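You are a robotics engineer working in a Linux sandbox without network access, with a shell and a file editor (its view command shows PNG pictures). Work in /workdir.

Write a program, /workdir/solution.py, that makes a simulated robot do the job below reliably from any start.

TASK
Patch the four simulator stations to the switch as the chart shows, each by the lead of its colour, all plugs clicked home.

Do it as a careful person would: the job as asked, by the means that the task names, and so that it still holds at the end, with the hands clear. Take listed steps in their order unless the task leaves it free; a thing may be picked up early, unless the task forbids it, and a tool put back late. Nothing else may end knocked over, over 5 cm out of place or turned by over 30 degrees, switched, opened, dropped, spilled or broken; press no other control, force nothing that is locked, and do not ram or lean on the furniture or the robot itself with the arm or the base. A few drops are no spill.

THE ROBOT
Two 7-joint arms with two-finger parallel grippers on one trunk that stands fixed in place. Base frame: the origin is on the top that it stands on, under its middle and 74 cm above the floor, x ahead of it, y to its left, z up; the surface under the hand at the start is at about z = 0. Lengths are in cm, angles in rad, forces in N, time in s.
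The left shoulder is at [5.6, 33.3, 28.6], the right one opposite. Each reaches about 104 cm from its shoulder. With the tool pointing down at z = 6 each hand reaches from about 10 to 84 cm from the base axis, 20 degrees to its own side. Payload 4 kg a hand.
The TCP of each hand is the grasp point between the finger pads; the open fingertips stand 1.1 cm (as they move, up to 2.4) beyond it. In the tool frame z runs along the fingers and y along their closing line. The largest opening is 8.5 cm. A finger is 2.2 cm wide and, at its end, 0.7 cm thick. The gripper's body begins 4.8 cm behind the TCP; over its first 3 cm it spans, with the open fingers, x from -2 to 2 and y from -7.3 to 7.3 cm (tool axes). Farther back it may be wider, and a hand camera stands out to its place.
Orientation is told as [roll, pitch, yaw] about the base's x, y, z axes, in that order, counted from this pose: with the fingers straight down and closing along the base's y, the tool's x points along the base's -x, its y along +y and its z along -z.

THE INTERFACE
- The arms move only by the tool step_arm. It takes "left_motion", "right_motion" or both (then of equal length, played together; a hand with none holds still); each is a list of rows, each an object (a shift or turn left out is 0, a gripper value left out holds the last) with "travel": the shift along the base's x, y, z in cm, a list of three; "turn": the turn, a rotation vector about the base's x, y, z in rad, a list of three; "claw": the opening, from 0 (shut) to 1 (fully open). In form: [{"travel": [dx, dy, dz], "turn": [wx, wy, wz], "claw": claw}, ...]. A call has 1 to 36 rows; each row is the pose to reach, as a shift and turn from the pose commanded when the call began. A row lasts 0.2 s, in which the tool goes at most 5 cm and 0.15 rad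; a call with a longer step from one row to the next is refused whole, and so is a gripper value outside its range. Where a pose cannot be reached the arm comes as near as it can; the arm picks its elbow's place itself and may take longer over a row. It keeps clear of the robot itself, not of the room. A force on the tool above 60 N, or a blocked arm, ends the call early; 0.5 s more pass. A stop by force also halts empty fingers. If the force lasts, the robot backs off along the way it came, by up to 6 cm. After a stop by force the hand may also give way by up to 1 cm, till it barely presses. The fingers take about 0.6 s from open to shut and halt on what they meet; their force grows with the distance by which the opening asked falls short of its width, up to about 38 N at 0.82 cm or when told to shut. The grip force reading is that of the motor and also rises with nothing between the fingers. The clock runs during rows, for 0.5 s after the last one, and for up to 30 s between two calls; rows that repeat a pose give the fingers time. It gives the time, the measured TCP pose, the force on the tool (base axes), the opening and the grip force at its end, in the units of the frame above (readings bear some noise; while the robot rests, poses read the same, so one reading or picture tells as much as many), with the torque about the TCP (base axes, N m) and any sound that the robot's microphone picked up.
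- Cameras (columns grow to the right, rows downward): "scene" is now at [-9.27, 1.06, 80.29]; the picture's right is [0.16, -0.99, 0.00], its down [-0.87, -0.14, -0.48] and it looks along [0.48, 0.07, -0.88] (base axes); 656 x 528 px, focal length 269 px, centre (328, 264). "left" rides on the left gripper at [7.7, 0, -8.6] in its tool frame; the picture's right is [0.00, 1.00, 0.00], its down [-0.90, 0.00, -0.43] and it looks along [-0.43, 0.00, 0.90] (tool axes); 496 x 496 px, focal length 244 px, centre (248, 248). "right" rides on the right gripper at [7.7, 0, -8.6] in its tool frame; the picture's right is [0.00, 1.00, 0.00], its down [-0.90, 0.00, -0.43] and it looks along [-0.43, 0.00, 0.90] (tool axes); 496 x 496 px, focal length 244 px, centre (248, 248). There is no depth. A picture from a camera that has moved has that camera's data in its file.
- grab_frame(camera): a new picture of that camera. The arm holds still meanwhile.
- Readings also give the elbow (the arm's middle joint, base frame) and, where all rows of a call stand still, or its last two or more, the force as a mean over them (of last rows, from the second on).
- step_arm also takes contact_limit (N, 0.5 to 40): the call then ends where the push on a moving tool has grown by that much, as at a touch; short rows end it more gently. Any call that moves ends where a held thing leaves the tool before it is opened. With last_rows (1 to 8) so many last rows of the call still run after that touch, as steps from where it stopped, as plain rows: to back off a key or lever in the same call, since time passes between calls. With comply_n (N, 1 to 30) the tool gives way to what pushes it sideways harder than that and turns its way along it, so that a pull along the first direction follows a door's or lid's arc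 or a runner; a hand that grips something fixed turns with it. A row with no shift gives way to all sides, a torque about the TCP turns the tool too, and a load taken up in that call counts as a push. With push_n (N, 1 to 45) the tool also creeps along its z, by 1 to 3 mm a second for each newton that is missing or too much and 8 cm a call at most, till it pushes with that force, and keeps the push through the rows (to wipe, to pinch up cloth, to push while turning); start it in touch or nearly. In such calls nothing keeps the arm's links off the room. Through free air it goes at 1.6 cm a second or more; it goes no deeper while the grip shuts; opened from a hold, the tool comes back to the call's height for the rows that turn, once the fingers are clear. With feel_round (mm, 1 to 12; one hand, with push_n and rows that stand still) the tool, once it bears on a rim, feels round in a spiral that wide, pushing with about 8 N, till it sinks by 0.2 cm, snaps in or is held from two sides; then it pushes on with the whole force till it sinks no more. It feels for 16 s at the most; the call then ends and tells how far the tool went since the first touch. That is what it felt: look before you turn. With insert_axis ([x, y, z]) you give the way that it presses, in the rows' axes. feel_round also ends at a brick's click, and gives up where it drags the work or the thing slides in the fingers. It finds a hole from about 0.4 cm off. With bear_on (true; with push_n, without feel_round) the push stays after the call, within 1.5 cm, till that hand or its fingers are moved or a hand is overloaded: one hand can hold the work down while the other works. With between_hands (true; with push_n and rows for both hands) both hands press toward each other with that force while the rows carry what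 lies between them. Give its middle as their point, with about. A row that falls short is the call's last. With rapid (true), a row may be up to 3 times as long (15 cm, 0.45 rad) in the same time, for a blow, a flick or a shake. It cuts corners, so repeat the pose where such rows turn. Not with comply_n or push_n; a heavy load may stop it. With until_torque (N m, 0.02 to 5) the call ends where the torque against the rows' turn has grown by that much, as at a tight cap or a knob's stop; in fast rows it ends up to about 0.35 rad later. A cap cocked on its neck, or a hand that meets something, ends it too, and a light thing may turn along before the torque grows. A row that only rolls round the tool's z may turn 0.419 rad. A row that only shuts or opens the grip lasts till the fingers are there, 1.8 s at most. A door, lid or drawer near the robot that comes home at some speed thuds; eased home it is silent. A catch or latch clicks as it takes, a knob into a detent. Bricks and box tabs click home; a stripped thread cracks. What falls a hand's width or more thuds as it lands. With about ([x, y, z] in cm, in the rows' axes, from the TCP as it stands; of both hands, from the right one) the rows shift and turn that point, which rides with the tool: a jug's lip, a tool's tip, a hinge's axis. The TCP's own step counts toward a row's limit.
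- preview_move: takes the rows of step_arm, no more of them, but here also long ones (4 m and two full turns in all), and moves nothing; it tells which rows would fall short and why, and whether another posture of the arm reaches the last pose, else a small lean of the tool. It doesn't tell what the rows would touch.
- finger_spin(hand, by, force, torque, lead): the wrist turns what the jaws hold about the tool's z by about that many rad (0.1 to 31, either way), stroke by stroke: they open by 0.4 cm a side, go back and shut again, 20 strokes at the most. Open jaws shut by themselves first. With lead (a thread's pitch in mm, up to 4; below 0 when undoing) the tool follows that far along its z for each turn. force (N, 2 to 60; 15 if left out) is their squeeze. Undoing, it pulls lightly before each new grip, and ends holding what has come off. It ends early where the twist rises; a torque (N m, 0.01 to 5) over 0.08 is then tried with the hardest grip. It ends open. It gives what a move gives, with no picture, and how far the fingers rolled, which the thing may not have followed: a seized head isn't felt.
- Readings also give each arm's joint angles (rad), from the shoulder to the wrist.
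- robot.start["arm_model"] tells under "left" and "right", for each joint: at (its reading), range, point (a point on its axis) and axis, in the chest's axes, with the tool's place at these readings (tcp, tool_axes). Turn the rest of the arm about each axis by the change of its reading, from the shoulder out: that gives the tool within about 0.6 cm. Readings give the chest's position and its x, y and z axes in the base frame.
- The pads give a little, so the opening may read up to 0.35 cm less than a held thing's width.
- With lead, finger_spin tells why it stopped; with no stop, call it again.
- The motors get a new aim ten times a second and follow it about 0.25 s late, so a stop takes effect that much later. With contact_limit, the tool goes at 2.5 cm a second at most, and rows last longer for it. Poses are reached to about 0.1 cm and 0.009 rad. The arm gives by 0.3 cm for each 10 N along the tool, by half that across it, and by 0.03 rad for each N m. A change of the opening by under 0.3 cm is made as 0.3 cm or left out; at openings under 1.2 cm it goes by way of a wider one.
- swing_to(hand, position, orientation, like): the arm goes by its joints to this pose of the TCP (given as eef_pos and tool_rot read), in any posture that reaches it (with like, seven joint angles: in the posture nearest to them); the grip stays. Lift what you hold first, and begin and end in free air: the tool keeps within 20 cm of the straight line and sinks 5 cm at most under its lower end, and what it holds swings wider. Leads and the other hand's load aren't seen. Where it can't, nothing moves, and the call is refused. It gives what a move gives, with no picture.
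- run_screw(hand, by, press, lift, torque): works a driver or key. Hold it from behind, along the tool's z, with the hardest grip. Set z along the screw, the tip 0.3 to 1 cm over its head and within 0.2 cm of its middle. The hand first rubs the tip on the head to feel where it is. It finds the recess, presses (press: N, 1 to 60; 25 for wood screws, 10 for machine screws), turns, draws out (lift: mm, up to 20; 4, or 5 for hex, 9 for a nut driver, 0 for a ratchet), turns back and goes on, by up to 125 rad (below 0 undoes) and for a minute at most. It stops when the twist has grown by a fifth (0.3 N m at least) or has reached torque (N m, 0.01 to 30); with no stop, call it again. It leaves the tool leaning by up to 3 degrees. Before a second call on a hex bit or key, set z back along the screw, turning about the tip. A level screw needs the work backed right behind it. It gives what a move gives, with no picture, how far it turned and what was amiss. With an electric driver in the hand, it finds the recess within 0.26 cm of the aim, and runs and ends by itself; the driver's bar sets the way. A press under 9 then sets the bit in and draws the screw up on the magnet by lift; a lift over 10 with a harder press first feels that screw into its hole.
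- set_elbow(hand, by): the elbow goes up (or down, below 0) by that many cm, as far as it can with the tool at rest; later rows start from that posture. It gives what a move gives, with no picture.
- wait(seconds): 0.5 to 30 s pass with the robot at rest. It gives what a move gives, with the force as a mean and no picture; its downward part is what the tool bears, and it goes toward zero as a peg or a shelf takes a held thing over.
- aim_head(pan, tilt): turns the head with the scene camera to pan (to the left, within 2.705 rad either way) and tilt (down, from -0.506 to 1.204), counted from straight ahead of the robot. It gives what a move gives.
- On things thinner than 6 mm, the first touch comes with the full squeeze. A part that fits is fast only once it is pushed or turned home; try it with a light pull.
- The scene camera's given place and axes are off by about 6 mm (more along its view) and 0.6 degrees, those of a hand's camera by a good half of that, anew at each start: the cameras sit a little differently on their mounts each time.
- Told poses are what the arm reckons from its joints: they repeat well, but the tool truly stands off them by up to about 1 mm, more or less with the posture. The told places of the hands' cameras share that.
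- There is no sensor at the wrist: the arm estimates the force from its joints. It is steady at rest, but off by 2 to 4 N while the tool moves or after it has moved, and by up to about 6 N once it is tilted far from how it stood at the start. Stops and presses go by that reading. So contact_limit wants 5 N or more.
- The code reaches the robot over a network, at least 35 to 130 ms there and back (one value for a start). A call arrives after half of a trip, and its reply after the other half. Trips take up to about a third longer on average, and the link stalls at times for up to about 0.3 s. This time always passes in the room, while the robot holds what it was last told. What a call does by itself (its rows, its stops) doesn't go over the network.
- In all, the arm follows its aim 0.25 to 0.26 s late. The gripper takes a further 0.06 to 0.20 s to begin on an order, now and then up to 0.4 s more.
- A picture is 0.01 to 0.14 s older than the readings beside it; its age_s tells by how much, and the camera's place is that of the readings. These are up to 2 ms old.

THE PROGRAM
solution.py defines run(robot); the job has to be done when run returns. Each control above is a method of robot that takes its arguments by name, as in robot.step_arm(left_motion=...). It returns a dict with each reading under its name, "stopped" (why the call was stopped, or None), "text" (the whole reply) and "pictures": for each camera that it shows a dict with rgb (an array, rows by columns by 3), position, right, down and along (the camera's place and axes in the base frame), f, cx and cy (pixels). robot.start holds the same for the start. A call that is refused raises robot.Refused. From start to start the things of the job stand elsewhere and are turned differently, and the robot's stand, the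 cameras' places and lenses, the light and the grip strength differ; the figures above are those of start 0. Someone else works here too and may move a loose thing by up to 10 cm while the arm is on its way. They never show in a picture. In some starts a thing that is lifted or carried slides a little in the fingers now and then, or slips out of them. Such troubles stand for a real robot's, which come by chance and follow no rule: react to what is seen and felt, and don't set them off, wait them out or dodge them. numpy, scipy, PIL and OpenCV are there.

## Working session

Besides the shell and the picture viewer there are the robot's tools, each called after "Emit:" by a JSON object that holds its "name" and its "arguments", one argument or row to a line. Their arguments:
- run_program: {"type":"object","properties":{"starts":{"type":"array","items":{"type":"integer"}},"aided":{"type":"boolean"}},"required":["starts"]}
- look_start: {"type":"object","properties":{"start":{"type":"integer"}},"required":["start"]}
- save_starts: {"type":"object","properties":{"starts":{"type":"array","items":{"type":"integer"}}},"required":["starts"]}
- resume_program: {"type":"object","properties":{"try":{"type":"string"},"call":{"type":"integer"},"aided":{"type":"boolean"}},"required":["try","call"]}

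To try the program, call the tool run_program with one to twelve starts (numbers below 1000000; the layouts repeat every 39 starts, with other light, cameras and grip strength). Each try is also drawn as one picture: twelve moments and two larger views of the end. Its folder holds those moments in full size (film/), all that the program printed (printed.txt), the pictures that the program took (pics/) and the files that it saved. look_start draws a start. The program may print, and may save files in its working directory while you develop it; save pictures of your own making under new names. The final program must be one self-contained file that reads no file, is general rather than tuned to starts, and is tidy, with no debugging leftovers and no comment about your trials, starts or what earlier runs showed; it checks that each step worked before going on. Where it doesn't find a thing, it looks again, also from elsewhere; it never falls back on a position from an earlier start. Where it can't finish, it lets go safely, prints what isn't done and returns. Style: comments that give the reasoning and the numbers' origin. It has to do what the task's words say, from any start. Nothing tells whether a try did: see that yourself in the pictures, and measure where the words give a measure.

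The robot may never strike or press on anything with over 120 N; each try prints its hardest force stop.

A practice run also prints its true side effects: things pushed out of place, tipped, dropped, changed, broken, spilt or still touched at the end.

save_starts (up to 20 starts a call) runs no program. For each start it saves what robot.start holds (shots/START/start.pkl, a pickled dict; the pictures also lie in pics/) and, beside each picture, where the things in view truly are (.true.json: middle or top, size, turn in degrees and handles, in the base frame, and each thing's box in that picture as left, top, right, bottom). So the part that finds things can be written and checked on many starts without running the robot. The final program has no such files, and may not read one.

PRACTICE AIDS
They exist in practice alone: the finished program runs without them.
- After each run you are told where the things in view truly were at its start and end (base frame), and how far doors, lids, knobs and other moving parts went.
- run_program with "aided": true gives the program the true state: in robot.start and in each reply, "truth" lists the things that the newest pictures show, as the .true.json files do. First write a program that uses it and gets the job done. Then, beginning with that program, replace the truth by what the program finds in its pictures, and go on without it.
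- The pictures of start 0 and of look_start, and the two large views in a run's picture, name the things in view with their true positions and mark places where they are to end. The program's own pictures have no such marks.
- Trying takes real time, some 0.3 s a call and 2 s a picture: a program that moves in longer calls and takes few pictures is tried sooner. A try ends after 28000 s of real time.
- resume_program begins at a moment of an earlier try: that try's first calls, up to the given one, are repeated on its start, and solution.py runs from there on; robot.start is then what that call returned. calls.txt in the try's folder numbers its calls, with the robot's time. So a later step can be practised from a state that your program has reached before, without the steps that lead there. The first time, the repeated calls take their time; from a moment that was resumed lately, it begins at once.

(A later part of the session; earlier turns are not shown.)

```bash
cd /workdir; ls; wc -l src/*.py; cat src/a_head.py src/b_plan.py
```

```text
__pycache__
lib.py
old
pics
rough.pkl
runs
shots
solution.py
src
start0
tools
v
  120 src/a_head.py
  214 src/b_plan.py
  205 src/c_route.py
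  187 src/d_arm.py
  105 src/e_rail.py
  107 src/f_chart.py
  144 src/g_plug.py
  126 src/h_bench.py
  243 src/i_job.py
 1451 total
"""Patch the simulator stations to the switch as the chart shows.

The plugs lie flat and the ports face up.  A plug is therefore held with the
hand leaning back over its cord, so that a quarter turn stands it upright with
the hand leaning toward the robot, clear of the chart.  Where the plug lies so
that no arm can lean that way, it is first lifted from above, laid on a free
spot and gripped anew there.  Lengths are in cm, angles in rad, forces in N.
"""
from collections import namedtuple
from functools import cached_property
from itertools import combinations, islice, product

import cv2
import numpy as np
from scipy import ndimage
from scipy.optimize import least_squares
from scipy.spatial.transform import Rotation

X, Y, Z = np.eye(3)
TOOL_DOWN = np.diag([-1.0, 1.0, -1.0])      # tool axes at roll = pitch = yaw = 0

# The plug, measured in close pictures.  Its frame sits in the middle of the
# coloured boot: x toward the nose, y across the fingers, z out of the top face.
BOOT_HALF = np.array([1.2, 0.70, 0.65])
NOSE_LENGTH = 1.3
RELIEF_LENGTH = 1.1                         # the cone between boot and cord
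CORD_RADIUS = 0.18
TETHER = 37.0                               # a 44 cm cord, less the bends at its ends

# The boxes on the rail, triangulated with the hand cameras.  The rail's frame lies
# on the bench under the switch's last port: x toward the chart, y along the row.
BOX_TOP = 6.24
BOX_FRONT, BOX_BACK = 2.3, 4.9              # from the row of ports
SWITCH_PITCH, STATION_PITCH, SWITCH_TO_STATION = 3.4, 5.6, 7.2
SWITCH_PORTS, STATIONS = 5, 4
PORT_OFFSETS = np.r_[SWITCH_PITCH * np.arange(SWITCH_PORTS)[::-1],
                     -SWITCH_TO_STATION - STATION_PITCH * np.arange(STATIONS)]
RAIL_LEFT, RAIL_RIGHT = PORT_OFFSETS[0] + 2.0, PORT_OFFSETS[-1] - 2.7
CHART_SLOPE, CHART_HEIGHT = 0.586, 26.5     # the chart leans back by 30 degrees
WALL_BEHIND = 28.0                          # the wall begins behind the chart's rear foot

# The finger, from the robot's description.
FINGER_REACH, FINGER_HALF_WIDTH, FULL_OPENING = 2.4, 1.1, 8.5
GRIP_OPENING = 2.4                          # 5 mm of play on each side of the boot
TIP_GAP = 0.33                              # the fingers pass over a cord without pressing it


class Setback(Exception):
    """A step did not work out; the caller lets go, looks again and retries."""


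class Touch(Setback):
    """A guarded move has met something."""


def unit(v):
    return v / np.linalg.norm(v, axis=-1, keepdims=True)


def turn(vector):
    return Rotation.from_rotvec(vector).as_matrix()


def turn_between(a, b):
    """Rotation vector (base axes) that takes the axes of a into those of b."""
    return Rotation.from_matrix(b[..., :3, :3] @ np.swapaxes(a[..., :3, :3], -1, -2)).as_rotvec()


def pose(position, axes):
    """4 x 4 pose(s) from position(s) and 3 x 3 axes."""
    position, axes = np.asarray(position, float), np.asarray(axes, float)
    out = np.zeros(np.broadcast_shapes(position.shape[:-1], axes.shape[:-2]) + (4, 4))
    out[..., :3, :3], out[..., :3, 3], out[..., 3, 3] = axes, position, 1.0
    return out


def shifted(poses, by):
    return pose(poses[..., :3, 3] + by, poses[..., :3, :3])


def placed(frame, points):
    """Points given in a frame, in the base's axes."""
    return np.asarray(points, float) @ frame[:3, :3].T + frame[:3, 3]


def nudged(frame, change):
    """A pose shifted and turned in its own axes by six numbers."""
    return frame @ pose(change[:3], turn(change[3:]))


def blend(a, b, share):
    """The pose a given share of the way from a to b, straight and turning evenly."""
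    position = a[..., :3, 3] + share * (b[..., :3, 3] - a[..., :3, 3])
    return pose(position, turn(share * turn_between(a, b)) @ a[..., :3, :3])


def steps_between(a, b, shift, angle):
    far = np.linalg.norm(b[..., :3, 3] - a[..., :3, 3], axis=-1).max()
    wide = np.linalg.norm(turn_between(a, b), axis=-1).max()
    return max(1, int(np.ceil(max(far / shift, wide / angle))))


def plug_pose(position, nose, top):
    nose, top = np.broadcast_arrays(np.asarray(nose, float), np.asarray(top, float))
    return pose(position, np.stack([nose, np.cross(top, nose), top], -1))


def grip_pose(lean):
    """The tool's pose in the plug's frame; lean is the angle between fingers and plug.

    The fingers' low corner stays TIP_GAP above the face the plug lies on.  Their
    front corner stays 0.35 behind the boot's front, which ends on the box, unless
    that would take them off the boot: such a steep grip only serves for carrying.
    The camera is on the nose's side; a lean below 0 has it on the cord's side.
    """
    sine, cosine = abs(np.sin(lean)), np.cos(lean)
    along, camera_side = np.array([cosine, 0.0, -sine]), np.sign(lean) * np.array([sine, 0.0, cosine])
    tip = np.array([max(BOOT_HALF[0] - 0.35 - FINGER_HALF_WIDTH * sine, 0.0), 0.0,
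                    TIP_GAP - BOOT_HALF[2] + FINGER_HALF_WIDTH * abs(cosine)])
    return pose(tip - FINGER_REACH * along, np.c_[camera_side, np.cross(along, camera_side), along])

# ---------------------------------------------------------------- arms and room

def _mirrored(balls):
    return [(x, side * y, z, r) for x, y, z, r in balls for side in (1, -1)]


# Balls (x, y, z, radius; tool frame) that cover the hand at GRIP_OPENING,
# measured in side views.  The first FINGER_BALLS may come close to things.
HAND_BALLS = np.array(
    _mirrored([(0.7, 1.6, 1.95, 0.45), (-0.7, 1.6, 1.95, 0.45), (0, 1.55, 0.4, 0.95)])
    + _mirrored([(0, 3.3, -2.7, 0.9), (0, 4.3, -4.7, 0.9), (0, 5.3, -6.8, 1.2), (0, 1.8, -4.5, 2.1),
                 (6.3, 2.6, -15.6, 2.2)])
    + [(0, 0, -8, 3.2), (0, 0, -12, 4.1), (0, 0, -17, 4.0), (0, 0, -22, 4.0), (0, 0, -26.5, 4.5),
       (8.2, 0, -10, 2.0), (-3.8, 0, -10, 2.0)])
FINGER_BALLS = 6
LINK_RADII = np.array([5.2, 4.6, 4.6, 4.8, 6.5, 5.2, 5.2, 5.2])    # wrist to upper arm
BALL_RADII = np.r_[HAND_BALLS[:, 3], LINK_RADII]
HAND_AND_WRIST = len(HAND_BALLS) + 1
# Fingers may touch; the hand's pose is known well, the links' only to 0.6 cm.
BALL_MARGINS = np.r_[[-0.25] * FINGER_BALLS, [0.2] * (len(HAND_BALLS) - FINGER_BALLS), [1.0] * len(LINK_RADII)]
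COARSE_BALLS = np.r_[4, 5, 10, 11, 14:len(BALL_RADII)]
JOINT_MARGIN = 0.1              # nearer to a joint's end the arm leaves its predicted way


class Linkage:
    """Kinematics of one arm, for many postures at once."""

    def __init__(self, model, chest):
        self.rest = np.array(model["at"])
        self.low, self.high = np.array(model["range"]).T
        self.points = np.array(model["point"]) + chest
        self.axes = unit(np.array(model["axis"]))
        self.tool = pose(np.array(model["tcp"]) + chest,
                         Rotation.from_matrix(np.array(model["tool_axes"]).T).as_matrix())
        self.skews = np.cross(np.eye(3), self.axes[:, None])
        self.seeds = np.random.default_rng(0).uniform([-2.2, 0.1, -2, 0.6, -3, -2, -3], [2.2, 1.5, 2, 2.4, 3, 2, 3], (70, 7))
        self.column = np.array([[*self.points[0, :2], z, r] for z, r in
                                ((3, 5.0), (9, 5.0), (15, 5.0), (21, 5.2), (self.points[1, 2], 6.8))])

    def forward(self, q):
        """Tool poses, joint points and joint axes."""
        axes, shift = np.tile(np.eye(3), (len(q), 1, 1)), np.zeros((len(q), 3))
        points, directions = [], []
        for i, skew in enumerate(self.skews):
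            point = axes @ self.points[i] + shift
            points.append(point)
            directions.append(axes @ self.axes[i])
            angle = (q[:, i] - self.rest[i])[:, None, None]
            axes = axes @ (np.eye(3) + np.sin(angle) * skew + (1 - np.cos(angle)) * (skew @ skew))
            shift = point - axes @ self.points[i]
        return pose(shift, axes) @ self.tool, np.stack(points, 1), np.stack(directions, 1)

    def step(self, q, goal, damping=1e-5):
        """The least joint motion toward the goal, which is how the arm follows rows."""
        tool, points, axes = self.forward(q)
        error = np.c_[(goal[..., :3, 3] - tool[:, :3, 3]) / 50, turn_between(tool, goal)]
        jac = np.concatenate([np.cross(axes, tool[:, None, :3, 3] - points) / 50, axes], 2)
        gram = np.swapaxes(jac, 1, 2) @ jac + damping * np.eye(6)
        return (jac @ np.linalg.solve(gram, error[..., None]))[..., 0], np.linalg.norm(error, axis=1)

    def solve(self, goals, seeds):
        """Postures for the goals, searched from the seeds, and which of them were found."""
        q = seeds.copy()
        for _ in range(30):
            change, error = self.step(q, goals, 2e-3)
            q += change / np.maximum(1, np.abs(change).max(1, keepdims=True) / 0.5)
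            q[:, ::2] = (q[:, ::2] + np.pi) % (2 * np.pi) - np.pi
            q[:, 1::2] = np.clip(q[:, 1::2], self.low[1::2], self.high[1::2])
        return q, (error < 2e-3) & (q[:, 1] > -0.3)     # the mirrored shoulder adds only long swings

    def joint_slack(self, q):
        return np.minimum(q - self.low, self.high - q).min(1) - JOINT_MARGIN

    def balls(self, q):
        """Middles of the balls that cover the moving part of the arm (see BALL_RADII)."""
        tool, points, _ = self.forward(q)
        hand = HAND_BALLS[:, :3] @ np.swapaxes(tool[:, :3, :3], 1, 2) + tool[:, None, :3, 3]
        shoulder, elbow, wrist = points[:, 1], points[:, 3], points[:, 5]
        links = [wrist + s * (elbow - wrist) for s in (0, 0.25, 0.5, 0.75, 1)]
        links += [elbow + s * (shoulder - elbow) for s in (0.2, 0.4, 0.6)]
        return np.concatenate([hand, np.stack(links, 1)], 1)


def _gap_to_balls(points, balls):
    squares = ((points ** 2).sum(-1)[..., None] - 2 * points @ balls[:, :3].T
               + (balls[:, :3] ** 2).sum(-1))
    return (np.sqrt(np.maximum(squares, 0)) - balls[:, 3]).min(-1)


def _gap_to_box(points, low, high):
    excess = np.maximum(np.array(low) - points, points - np.array(high))
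    return np.linalg.norm(np.maximum(excess, 0), axis=-1) + np.minimum(excess.max(-1), 0)


def gap_to_boxes(rail, points):
    local = (points - rail[:3, 3]) @ rail[:3, :3]
    return _gap_to_box(local, (-BOX_FRONT, RAIL_RIGHT, -9), (BOX_BACK, RAIL_LEFT, BOX_TOP))


class Room:
    """What an arm has to keep clear of: bench, boxes, chart, wall, mast and the other arm."""

    # Foot, bracket and pole of the head's mast, from hand camera pictures.
    MAST = np.array([(0, 0, 2, 5.2), (2.8, 0, 8, 3.2)]
                    + [(-1.5 - 0.15 * h, 0, 10 + h, 3.2) for h in range(0, 70, 5)])

    def __init__(self, rail, chart, filled_ports, linkage, other_linkage, other_joints):
        self.rail, self.chart, self.linkage = rail, chart, linkage
        other = np.c_[other_linkage.balls(other_joints[None])[0], BALL_RADII + 1.0][COARSE_BALLS]
        self.robot = np.vstack([self.MAST, other_linkage.column, other])
        self.plugs = np.array([(0, PORT_OFFSETS[i], BOX_TOP + h, r) for i in filled_ports
                               for h, r in ((0.8, 0.7), (1.7, 0.7), (2.8, 0.45))])

    def gaps(self, points, aloft=False):
        """Distance to the nearest thing; aloft, loose and plugged cords count as well."""
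        local = (points - self.rail[:3, 3]) @ self.rail[:3, :3]
        y, z = local[..., 1], local[..., 2]
        chart = np.maximum((points - self.chart[:3, 3]) @ self.chart[:3, 2], z - CHART_HEIGHT - 1.5)
        # Other people's things, up to 13 cm tall, begin a hand's length beside the rail.
        clutter = np.maximum((z + y - RAIL_RIGHT + 13) * 0.7, z - 13)
        wall = self.rail[0, 3] + WALL_BEHIND - points[..., 0]
        gaps = [z - 6 * aloft, chart - 2 * aloft, wall, clutter, gap_to_boxes(self.rail, points) - 3 * aloft,
                _gap_to_balls(points, self.robot)]
        if len(self.plugs):
            gaps.append(_gap_to_balls(local, self.plugs))
            if aloft:
                gaps.append(_gap_to_box(local, (-8, RAIL_RIGHT, 0), (20, RAIL_LEFT, 22)))
        return np.min(gaps, 0)

    def hand_fits(self, tools):
        points = HAND_BALLS[:, :3] @ np.swapaxes(tools[..., :3, :3], -1, -2) + tools[..., None, :3, 3]
        return (self.gaps(points) > (BALL_RADII + BALL_MARGINS)[:len(HAND_BALLS)]).all(-1)

    def wrist_fits(self, points):
        return self.gaps(points) > LINK_RADII[0] + 1

    def slack(self, q, aloft=False):
        """Spare room of postures in cm, below 0 if too tight; 0.1 rad of a joint counts as 1 cm."""
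        points = self.linkage.balls(q)
        gaps = self.gaps(points, aloft) - BALL_RADII - BALL_MARGINS
        own = _gap_to_balls(points[:, :HAND_AND_WRIST], self.linkage.column) - BALL_RADII[:HAND_AND_WRIST] - 1
        # The hand works close to things by design: where it fits, its room doesn't rank postures.
        hand = gaps[:, :len(HAND_BALLS)].min(1)
        return np.min([np.where(hand < 0, hand, np.inf), gaps[:, len(HAND_BALLS):].min(1), own.min(1),
                       10 * self.linkage.joint_slack(q)], 0)

    def trace(self, q, waypoints, least=np.inf):
        """Follow straight ways through the waypoints; gives the end postures and the least slack."""
        q = q.copy()
        least = least + np.zeros(len(q))
        last = self.linkage.forward(q)[0]
        for waypoint in waypoints:
            waypoint = np.broadcast_to(waypoint, last.shape)
            alive = np.flatnonzero(least > 0)
            count = steps_between(last[alive], waypoint[alive], 3.5, 0.2) if len(alive) else 0
            for k in range(1, count + 1):
                goal = blend(last[alive], waypoint[alive], k / count)
                change, _ = self.linkage.step(q[alive], goal)
                touch_up, _ = self.linkage.step(q[alive] + change, goal)
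                q[alive] += change + touch_up
                # A joint that has to race means a way too near to a singular posture.
                calm = 10 * (0.6 - np.abs(change).max(1) - 3 * np.abs(touch_up).max(1))
                least[alive] = np.min([least[alive], self.slack(q[alive]), calm], 0)
                alive = alive[least[alive] > 0]
                if not len(alive):
                    break
            last = waypoint
        return q, least

    def postures(self, goal, near):
        """The distinct postures that reach a pose with room to spare."""
        q, found = self.linkage.solve(goal, np.vstack([near, self.linkage.seeds]))
        kept = []
        for posture in q[found & (self.slack(q) > 0)]:
            if all(np.abs(posture - other).max() > 0.25 for other in kept):
                kept.append(posture)
        return np.array(kept).reshape(-1, 7)

    def swing_is_clear(self, a, b):
        """For pairs of postures: is the straight way of the joints free?"""
        a, b = np.broadcast_arrays(np.atleast_2d(a), np.atleast_2d(b))
        count = int(np.abs(b - a).max() / 0.1) + 2
        way = (a[:, None] + np.linspace(0, 1, count)[:, None] * (b - a)[:, None]).reshape(-1, 7)
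        clear = self.linkage.balls(way)[:, :HAND_AND_WRIST, 0].min(1) > -15    # only the front has been seen
        for aloft in (False, True):
            slack = self.slack(way, aloft).reshape(len(a), count)
            clear &= (slack >= np.minimum(slack[:, [0, -1]].min(1, keepdims=True), 0) - 0.05).ravel()
        return clear.reshape(len(a), count).all(1)

    def swings(self, a, b):
        """Postures to swing through from a to b, or None; detours are tried shortest first."""
        if self.swing_is_clear(a, b)[0]:
            return [b]
        rng = np.random.default_rng(0)
        vias = a + rng.uniform(0, 1, (900, 7)) * (b - a) + rng.normal(size=(900, 7)) * rng.uniform(0.1, 1, (900, 1))
        vias = vias[self.slack(vias, aloft=True) > 0]
        tips = self.linkage.forward(np.vstack([a, b, vias]))[0][:, :3, 3]
        detours = np.linalg.norm(tips[2:, None] - tips[:2], axis=2).sum(1)
        vias = vias[np.argsort(swing_length(a, vias) + swing_length(vias, b) + 0.03 * detours)]
        for batch in np.array_split(vias, len(vias) // 25 + 1):
            if len(batch):
                batch = batch[self.swing_is_clear(a, batch)]
            if len(batch):
                batch = batch[self.swing_is_clear(batch, b)]
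            if len(batch):
                return [batch[0], b]
        return None


def swing_length(a, b):
    """The slowest joint sets a swing's time; the shoulder's joints count more, as they sweep more room."""
    change = np.abs(b - a)
    return change.max(-1) + 0.3 * change[..., :4].sum(-1)
```

```bash
cd /workdir; cat src/c_route.py src/d_arm.py
```

```text
# ---------------------------------------------------------------- routes of a plug

SEATED_HEIGHT = BOX_TOP + BOOT_HALF[0]                  # of the boot's middle
CARRY_HEIGHT = SEATED_HEIGHT + NOSE_LENGTH + 0.35       # the nose just clears the boxes
# Leans of the fingers from the plug's axis (see grip_pose), the best first.  A flatter hand meets
# the bench when it takes the plug; a steeper one meets it, or the boxes, when it plugs in.
PLUGGING_LEANS = np.radians([54, 46, 62, 38, -54, 70, -62, 30, -48, 24])
CARRYING_LEANS = np.radians([80, 62, 100, -80, 48, 118, 34])

# A route: the posture over the plug, the plug's frame and the lean of the grip, the frame's pose at
# the goal, the kind of way there (see carry), and for a port its number and the level run before it.
Route = namedtuple("Route", "cost posture frame lean goal way port run_in")


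def _heading_and_tilt(tools):
    axes = tools[..., :3, :3] @ TOOL_DOWN
    quaternion = Rotation.from_matrix(axes).as_quat()
    heading = 2 * np.arctan2(quaternion[..., 2:3], quaternion[..., 3:])
    return heading, Rotation.from_matrix(turn(-heading * Z) @ axes).as_rotvec()


def swivel_between(a, b, near=0.0):
    """The hand's turn about the vertical from a to b; of the possible ones, that nearest to the one given."""
    change = (_heading_and_tilt(b)[0] - _heading_and_tilt(a)[0])[..., 0]
    return near + (change - near + np.pi) % (2 * np.pi) - np.pi


def carry(a, b, way):
    """Tool poses from a to b on a straight line.

    The way is two numbers: about how far the hand swivels, and how much its tilting
    comes before (above 0) or after its swivelling, which steers round a straight wrist.
    """
    (heading, tilt), (_, end_tilt) = _heading_and_tilt(a), _heading_and_tilt(b)
    swivel, haste = swivel_between(a, b, way[..., 0])[..., None], way[..., 1:]
    return [pose(a[..., :3, 3] + share * (b[..., :3, 3] - a[..., :3, 3]),
                 turn((heading + (share - early) * swivel) * Z) @ turn(tilt + (share + early) * (end_tilt - tilt)) @ TOOL_DOWN)
            for share in (0.2, 0.4, 0.6, 0.8, 1.0) for early in [haste * share * (1 - share)]]


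def grip_frames(plug):
    """The plug's frame for each way that the hand could come at it, the best first."""
    frames = []
    for quarter in range(4):
        axes = plug[:3, :3] @ turn(quarter * np.pi / 2 * X)
        roll = np.arctan2(axes[2, 1], axes[2, 2])
        if abs(axes[2, 0]) > 0.9:                       # standing: any face will do
            frames.append((0.0, pose(plug[:3, 3], axes)))
            continue
        # Closing fingers mostly turn the plug flat between them, so the hand need not match its roll:
        # it follows as far as it stays clear of the bench, or rolls to keep its knuckles off a box.
        for hand_roll in (np.clip(roll, -0.3, 0.3), -0.13, 0.13, -0.26, 0.26, -0.42, 0.42):
            if abs(hand_roll - roll) < 0.8:
                frames.append((0.5 * abs(hand_roll) + abs(hand_roll - roll),
                               pose(plug[:3, 3], axes @ turn((hand_roll - roll) * X))))
    return [frame for _, frame in sorted(frames, key=lambda item: item[0])]


def off_bench(tool):
    """The same pose, raised if a corner of the open fingers would meet the bench."""
    corners = np.array([(x, y, FINGER_REACH) for x in (-FINGER_HALF_WIDTH, FINGER_HALF_WIDTH) for y in (-1.6, 1.6)])
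    lowest = (corners @ tool[2, :3]).min() + tool[2, 3]
    return shifted(tool, max(0.0, 0.12 - lowest) * Z)


def grasp_pose(frame, lean):
    return off_bench(frame @ grip_pose(lean))


def followed(frame, plug):
    """A grip's frame moved onto a newer sighting of its plug, keeping the hand's roll."""
    return pose(plug[:3, 3], turn(np.cross(frame[:3, 0], plug[:3, 0])) @ frame[:3, :3])


def raised(tools, plugs):
    """The same poses with the plug at carrying height."""
    return shifted(tools, np.maximum(CARRY_HEIGHT - plugs[..., 2:3, 3], 4.0) * Z)


def is_wide_grip(frame, plug):
    """Do fingers that close along the frame's y take the plug across its wide side?"""
    return abs(frame[:3, 1] @ plug[:3, 1]) > np.sqrt(0.5)


def seat_poses(rail, port, wide_grip):
    """Poses of the gripped plug's frame in a port; the port's wide side lies along the row."""
    tops = [-X, X] if wide_grip else [-Y, Y]
    return [rail @ plug_pose([0, PORT_OFFSETS[port], SEATED_HEIGHT], -Z, top) for top in tops]


def docking_way(seated_tool, run_in):
    """In front of the port, over it, in it, and drawn back.

    The plug comes in level from the front, under the arches of other leads;
    its nose sweeps away a cord that lies on the port.
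    """
    over = shifted(seated_tool, (CARRY_HEIGHT - SEATED_HEIGHT) * Z)
    return shifted(over, -run_in * X), over, seated_tool, shifted(seated_tool, -4.5 * seated_tool[:3, 2])


class Chains:
    """Many trial motions at once: each has a posture, the pose it stands at, its slack, cost and choices."""

    def __init__(self, **columns):
        self.__dict__.update(columns)

    @classmethod
    def starting(cls, postures, tool, costs):
        count = len(postures)
        return cls(q=postures, first=postures, number=np.arange(count), cost=costs + np.zeros(count),
                   tool=np.tile(tool, (count, 1, 1)), slack=np.full(count, np.inf))

    def __len__(self):
        return len(self.q)

    def where(self, index, **more):
        return Chains(**{**{name: column[index] for name, column in vars(self).items()}, **more})

    def follow(self, room, waypoints):
        """The chains that get through the waypoints."""
        q, slack = room.trace(self.q, waypoints, self.slack)
        alive = slack > 0
        return self.where(alive, q=q[alive], slack=slack[alive],
                          tool=np.broadcast_to(waypoints[-1], self.tool.shape)[alive])

    def carried(self, room, waypoints):
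        """The chains that get to the first waypoint by some way, and through the rest; the best first."""
        index, ways = [], []
        for i, short in enumerate(swivel_between(self.tool, waypoints[0])):
            swivels = [short, short - np.copysign(2 * np.pi, short)][:1 + (abs(short) > 1.4)]
            ways += product(swivels, (0.0, 0.7, -0.7))
            index += [i] * (len(ways) - len(index))
        ways = np.array(ways)
        going = self.where(index, way=ways, cost=self.cost[index] + np.abs(ways) @ [0.8, 0.5])
        going = going.follow(room, carry(going.tool, waypoints[0], ways) + list(waypoints[1:]))
        going.cost = going.cost + 1.5 * np.maximum(2.0 - going.slack, 0)
        return going.where(np.argsort(going.cost))


class RoutePlanner:
    """Finds a grip and postures in which one arm can take a plug all the way to its goal."""

    def __init__(self, room, joints):
        self.room, self.joints = room, joints

    def may_reach(self, tools):
        """A quick test: the wrist, 31 cm behind the TCP, between elbow folded and elbow stretched."""
        wrist = tools[..., :3, 3] - 31 * tools[..., :3, 2]
        far = np.linalg.norm(wrist - self.room.linkage.points[1], axis=-1)
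        return (far > 25) & (far < 72.5) & self.room.hand_fits(tools) & self.room.wrist_fits(wrist)

    def lift(self, plug, lean):
        """The grip's frame and the chains that have lifted the plug with this lean; or None."""
        frames = grip_frames(plug)
        grasps = np.array([grasp_pose(frame, lean) for frame in frames]).reshape(-1, 4, 4)
        for i in np.flatnonzero((grasps[:, 2, 2] < -0.35) & self.may_reach(grasps))[:2]:
            above = raised(grasps[i], frames[i])
            q = self.room.postures(above, self.joints)
            askew = np.sort(np.abs(frames[i][:3, 1] @ plug[:3, 1:3]))[0]
            chains = Chains.starting(q, above, 0.6 * swing_length(self.joints, q) + 12 * askew)
            chains = chains.follow(self.room, [grasps[i], above])
            if len(chains):
                return frames[i], chains
        return None

    def dock(self, chains, frame, lean, port, wide_grip):
        """{a chain's number: its best Route into the port}."""
        routes = {}
        for seat, run_in in product(seat_poses(self.room.rail, port, wide_grip), (4.0, 1.0)):
            waypoints = np.array(docking_way(seat @ grip_pose(lean), run_in))
            open_chains = chains.where(~np.isin(chains.number, list(routes)))
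            if len(open_chains) and self.may_reach(waypoints).all():
                done = open_chains.carried(self.room, waypoints)
                for cost, number, first, way in zip(done.cost, done.number, done.first, done.way):
                    routes.setdefault(number, Route(cost + (run_in < 2), first, frame, lean, seat, way, port, run_in))
        return routes

    def to_port(self, plug, lean, ports, doubt):
        """The best Route with this lean into one of the ports ({port: its cost}); or None.

        The plug may lie on its other face than it seems to; a posture that
        has no way for that case costs the doubt more.
        """
        frame, chains = self.lift(plug, lean) or (None, None)
        routes = []
        for port, cost in ports.items() if chains else ():
            wide_grip = is_wide_grip(frame, plug)
            likely = self.dock(chains, frame, lean, port, wide_grip)
            other = self.dock(chains, frame, lean, port, not wide_grip) if doubt else {}
            routes += [route._replace(cost=route.cost + cost + doubt * (number not in other))
                       for number, route in likely.items()]
            routes += [route._replace(cost=route.cost + cost + 3 * doubt) for route in other.values()]
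        return min(routes, key=lambda route: route.cost, default=None)

    def onward(self, tool, frame, lean, port, wide_grip):
        """The Route into the port for a plug that is in the fingers; or None."""
        chains = Chains.starting(self.joints[None], tool, 0.0).follow(self.room, [raised(tool, frame)])
        return self.dock(chains, frame, lean, port, wide_grip).get(0)

    def to_spot(self, frame, chains, lean, spot):
        """The Route by which one of the chains lays the plug on a spot of the bench; or None."""
        goal = grasp_pose(spot, lean)
        done = chains.carried(self.room, [raised(goal, spot), goal]) if self.may_reach(goal) else ()
        return Route(done.cost[0], done.first[0], frame, lean, spot, done.way[0], None, None) if len(done) else None

# ---------------------------------------------------------------- driving an arm

CAMERA_IN_TOOL = np.array([7.7, 0.0, -8.6])
PARKED = np.array([-1.6, 0.45, -1.0, 1.5, 0.4, 1.4, 2.3])   # elbow out, hand high beside the rail


class View:
    """A picture and the pose of its camera; a hand's picture also knows the hand's pose and opening."""

    def __init__(self, picture, mount=np.eye(4), tool=None, opening=None):
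        axes = np.c_[picture["right"], picture["down"], picture["along"]]
        self.rgb = np.ascontiguousarray(picture["rgb"], np.uint8)
        self.told = pose(picture["position"], Rotation.from_matrix(axes).as_matrix())
        self.camera = self.told @ mount
        self.focal = picture["f"]
        self.centre = np.array([picture["cx"], picture["cy"]]) - 0.5
        self.tool, self.opening = tool, opening

    def project(self, points, camera=None):
        camera = self.camera if camera is None else camera
        local = (points - camera[:3, 3]) @ camera[:3, :3]
        return self.centre + self.focal * local[..., :2] / np.maximum(local[..., 2:], 0.1)

    def rays(self, pixels):
        local = (np.asarray(pixels) - self.centre) / self.focal
        return unit(local @ self.camera[:3, :2].T + self.camera[:3, 2])

    def at_height(self, pixels, z):
        rays = self.rays(pixels)
        return self.camera[:3, 3] + rays * (z - self.camera[2, 3]) / np.minimum(rays[..., 2:], -1e-3)

    def scale_at(self, point):
        """Pixels to the cm."""
        return self.focal / max((point - self.camera[:3, 3]) @ self.camera[:3, 2], 0.1)

    def sample(self, points, image=None):
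        """The picture's values at a grid of points; 0 outside it."""
        pixels = np.clip(self.project(points), -9, 2000).astype(np.float32)
        return cv2.remap(self.rgb if image is None else image, pixels[..., 0], pixels[..., 1], cv2.INTER_LINEAR)

    @cached_property
    def colours(self):
        return colour_strengths(self.rgb)

    @cached_property
    def unhidden(self):
        """1 where the camera's own hand can't be in the way."""
        mask = np.ones(self.rgb.shape[:2], np.uint8)
        if self.tool is not None:
            gap = self.opening / 2
            tip = FINGER_REACH - 1.3 * (self.opening / FULL_OPENING) ** 2
            # Finger, its joint, the links and the palm, as boxes (low and high corner) in the tool's frame.
            boxes = [((-1.2, gap, -2.5), (1.2, gap + 1.2, tip + 0.1)),
                     ((-1.4, gap + 0.1, -4.0), (1.5, gap + 3.2, tip - 4.1)),
                     ((-2.0, 0.6, -8.0), (2.0, 7.3, tip - 6.0))]
            for low, high in boxes + [((-2.2, -2.0, -8.0), (2.2, 2.0, -5.5))]:
                for side in (1, -1):
                    corners = np.array(list(product(*zip(low, high)))) * [1, side, 1]
                    pixels = self.project(placed(self.tool, corners))
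                    cv2.fillConvexPoly(mask, cv2.convexHull(np.clip(pixels, -3000, 3000).astype(np.int32)), 0)
        return mask


class Arm:
    """One arm: its latest readings and its moves."""

    def __init__(self, robot, side):
        self.robot, self.side = robot, side
        self.linkage = Linkage(robot.start["arm_model"][side], np.array(robot.start["chest position"]))
        self.mount = np.eye(4)      # the camera's true pose in the frame of its told one
        self.rail = None            # the rail as this arm has measured it
        self.parked = False
        self.trail = []             # the poses that its rows have passed
        self.read(robot.start)

    def read(self, reply):
        axes = Rotation.from_euler("xyz", reply[self.side + "_tool_rot"]).as_matrix() @ TOOL_DOWN
        self.tool = pose(reply[self.side + "_eef_pos"], axes)
        self.joints = np.array(reply[self.side + "_joint angles"])
        self.opening = reply[self.side + "_gripper_width"]
        self.force = np.array(reply[self.side + "_force"])
        return reply

    def play(self, rows, **options):
        try:
            return self.read(self.robot.step_arm(**{self.side + "_motion": rows}, **options))
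        except self.robot.Refused as refusal:
            raise Setback(f"a move was refused: {refusal}") from None

    def rows_through(self, waypoints, pace):
        """Poses for successive rows, gathering and losing speed gently.

        A row goes up to 3.2 cm and 0.12 rad.  No joint turns by over 0.17 rad in one:
        at about 0.21 it lags, and the elbow leaves the way that was checked.
        """
        way, lengths, q = [self.tool], [], self.joints[None]
        for start, end in zip([self.tool, *waypoints], waypoints):
            count = steps_between(start, end, 3.2, 0.12)
            for k in range(1, count + 1):
                last, goal = way[-1], blend(start, end, k / count)
                change = self.linkage.step(q, goal, 1e-3)[0] - self.linkage.step(q, last, 1e-3)[0]
                q = q + self.linkage.step(q, goal, 1e-3)[0]
                way.append(goal)
                lengths.append(max(np.linalg.norm(goal[:3, 3] - last[:3, 3]) / 3.2, np.abs(change).max() / 0.17,
                                   np.linalg.norm(turn_between(last, goal)) / 0.12, 1e-6))
        marks = np.r_[0, np.cumsum(lengths)]
        count = int(np.ceil(marks[-1] / pace)) + (2 if marks[-1] > 0.3 * pace else 0)
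        speeds = np.minimum(np.minimum(np.arange(count) + 1, count - np.arange(count)), 3)
        poses = []
        for done in np.cumsum(speeds) / speeds.sum() * marks[-1]:
            leg = min(np.searchsorted(marks, done) - 1, len(lengths) - 1)
            poses.append(blend(way[leg], way[leg + 1], (done - marks[leg]) / lengths[leg]))
        return np.array(poses)

    def rows_to(self, poses):
        return [{"travel": list(p[:3, 3] - self.tool[:3, 3]), "turn": list(turn_between(self.tool, p))} for p in poses]

    def can_follow(self, waypoints):
        """The robot's own verdict on a way."""
        try:
            return "fall short" not in self.robot.preview_move(**{self.side + "_motion": self.rows_to(waypoints)})["text"]
        except self.robot.Refused:
            return False

    def move(self, waypoints, pace=1.0, **options):
        """Straight ways through the waypoints.  Raises Touch where a contact_limit ends the move."""
        self.parked = False
        poses, opening = self.rows_through(waypoints, pace), self.opening
        while len(poses):
            part = poses[:24]                           # under half a turn a call
            stopped = self.play(self.rows_to(part), **options)["stopped"]
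            misses = (np.linalg.norm(part[:, :3, 3] - self.tool[:3, 3], axis=1)
                      + 10 * np.linalg.norm(turn_between(part, self.tool), axis=1))
            done = misses.argmin() + 1 if stopped else len(part)
            self.trail += list(poses[:done])
            poses = poses[done:]
            if stopped and "left the tool" in stopped and self.opening > opening - 0.1:
                continue                                # the fingers still hold: it was a cord that they had brushed
            if stopped:
                raise (Touch if "as was asked" in stopped else Setback)(f"the {self.side} arm was {stopped}")
            if not self.is_at(part[-1], 0.8, 0.08):
                raise Setback(f"the {self.side} arm fell short of its way")

    def feels_something(self, waypoints, force):
        """Move till the end, or till the force has grown by so much; tells which."""
        try:
            self.move(waypoints, contact_limit=force)
        except Touch:
            return True
        return False

    def is_at(self, goal, distance, angle):
        return (np.linalg.norm(goal[:3, 3] - self.tool[:3, 3]) < distance
                and np.linalg.norm(turn_between(self.tool, goal)) < angle)

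    def set_opening(self, opening):
        self.play([{"claw": opening / FULL_OPENING}])

    def swing(self, postures, goal=None):
        """By the joints through the postures, in pieces short enough to stay on the way that was checked."""
        self.parked = False
        start = self.joints
        for i, posture in enumerate(postures):
            count = int(np.abs(posture - start)[:6].max() / 1.0) + 1
            for k in range(1, count + 1):
                like = start + (posture - start) * k / count
                last = goal is not None and i == len(postures) - 1 and k == count
                target = goal if last else self.linkage.forward(like[None])[0][0]
                angles = Rotation.from_matrix(target[:3, :3] @ TOOL_DOWN).as_euler("xyz")
                try:
                    reply = self.read(self.robot.swing_to(hand=self.side, position=list(target[:3, 3]),
                                                          orientation=list(angles), like=list(like)))
                except self.robot.Refused as refusal:
                    raise Setback(f"a swing was refused: {refusal}") from None
                if reply["stopped"]:
                    raise Setback(f"the {self.side} arm was stopped: {reply['stopped']}")
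            start = posture

    def picture(self):
        return View(self.robot.grab_frame(camera=self.side)["pictures"][self.side], self.mount, self.tool, self.opening)


def viewing_pose(target, distance, heading, tilt=(0.0, 0.0)):
    """A tool pose whose camera has the target 14 degrees off the fingers' line, where they never hide it."""
    axes = turn(np.r_[tilt, 0.0]) @ turn(heading * Z) @ TOOL_DOWN
    return pose(target - axes @ (CAMERA_IN_TOOL + distance * np.array([-0.24, 0.0, 0.97])), axes)
```

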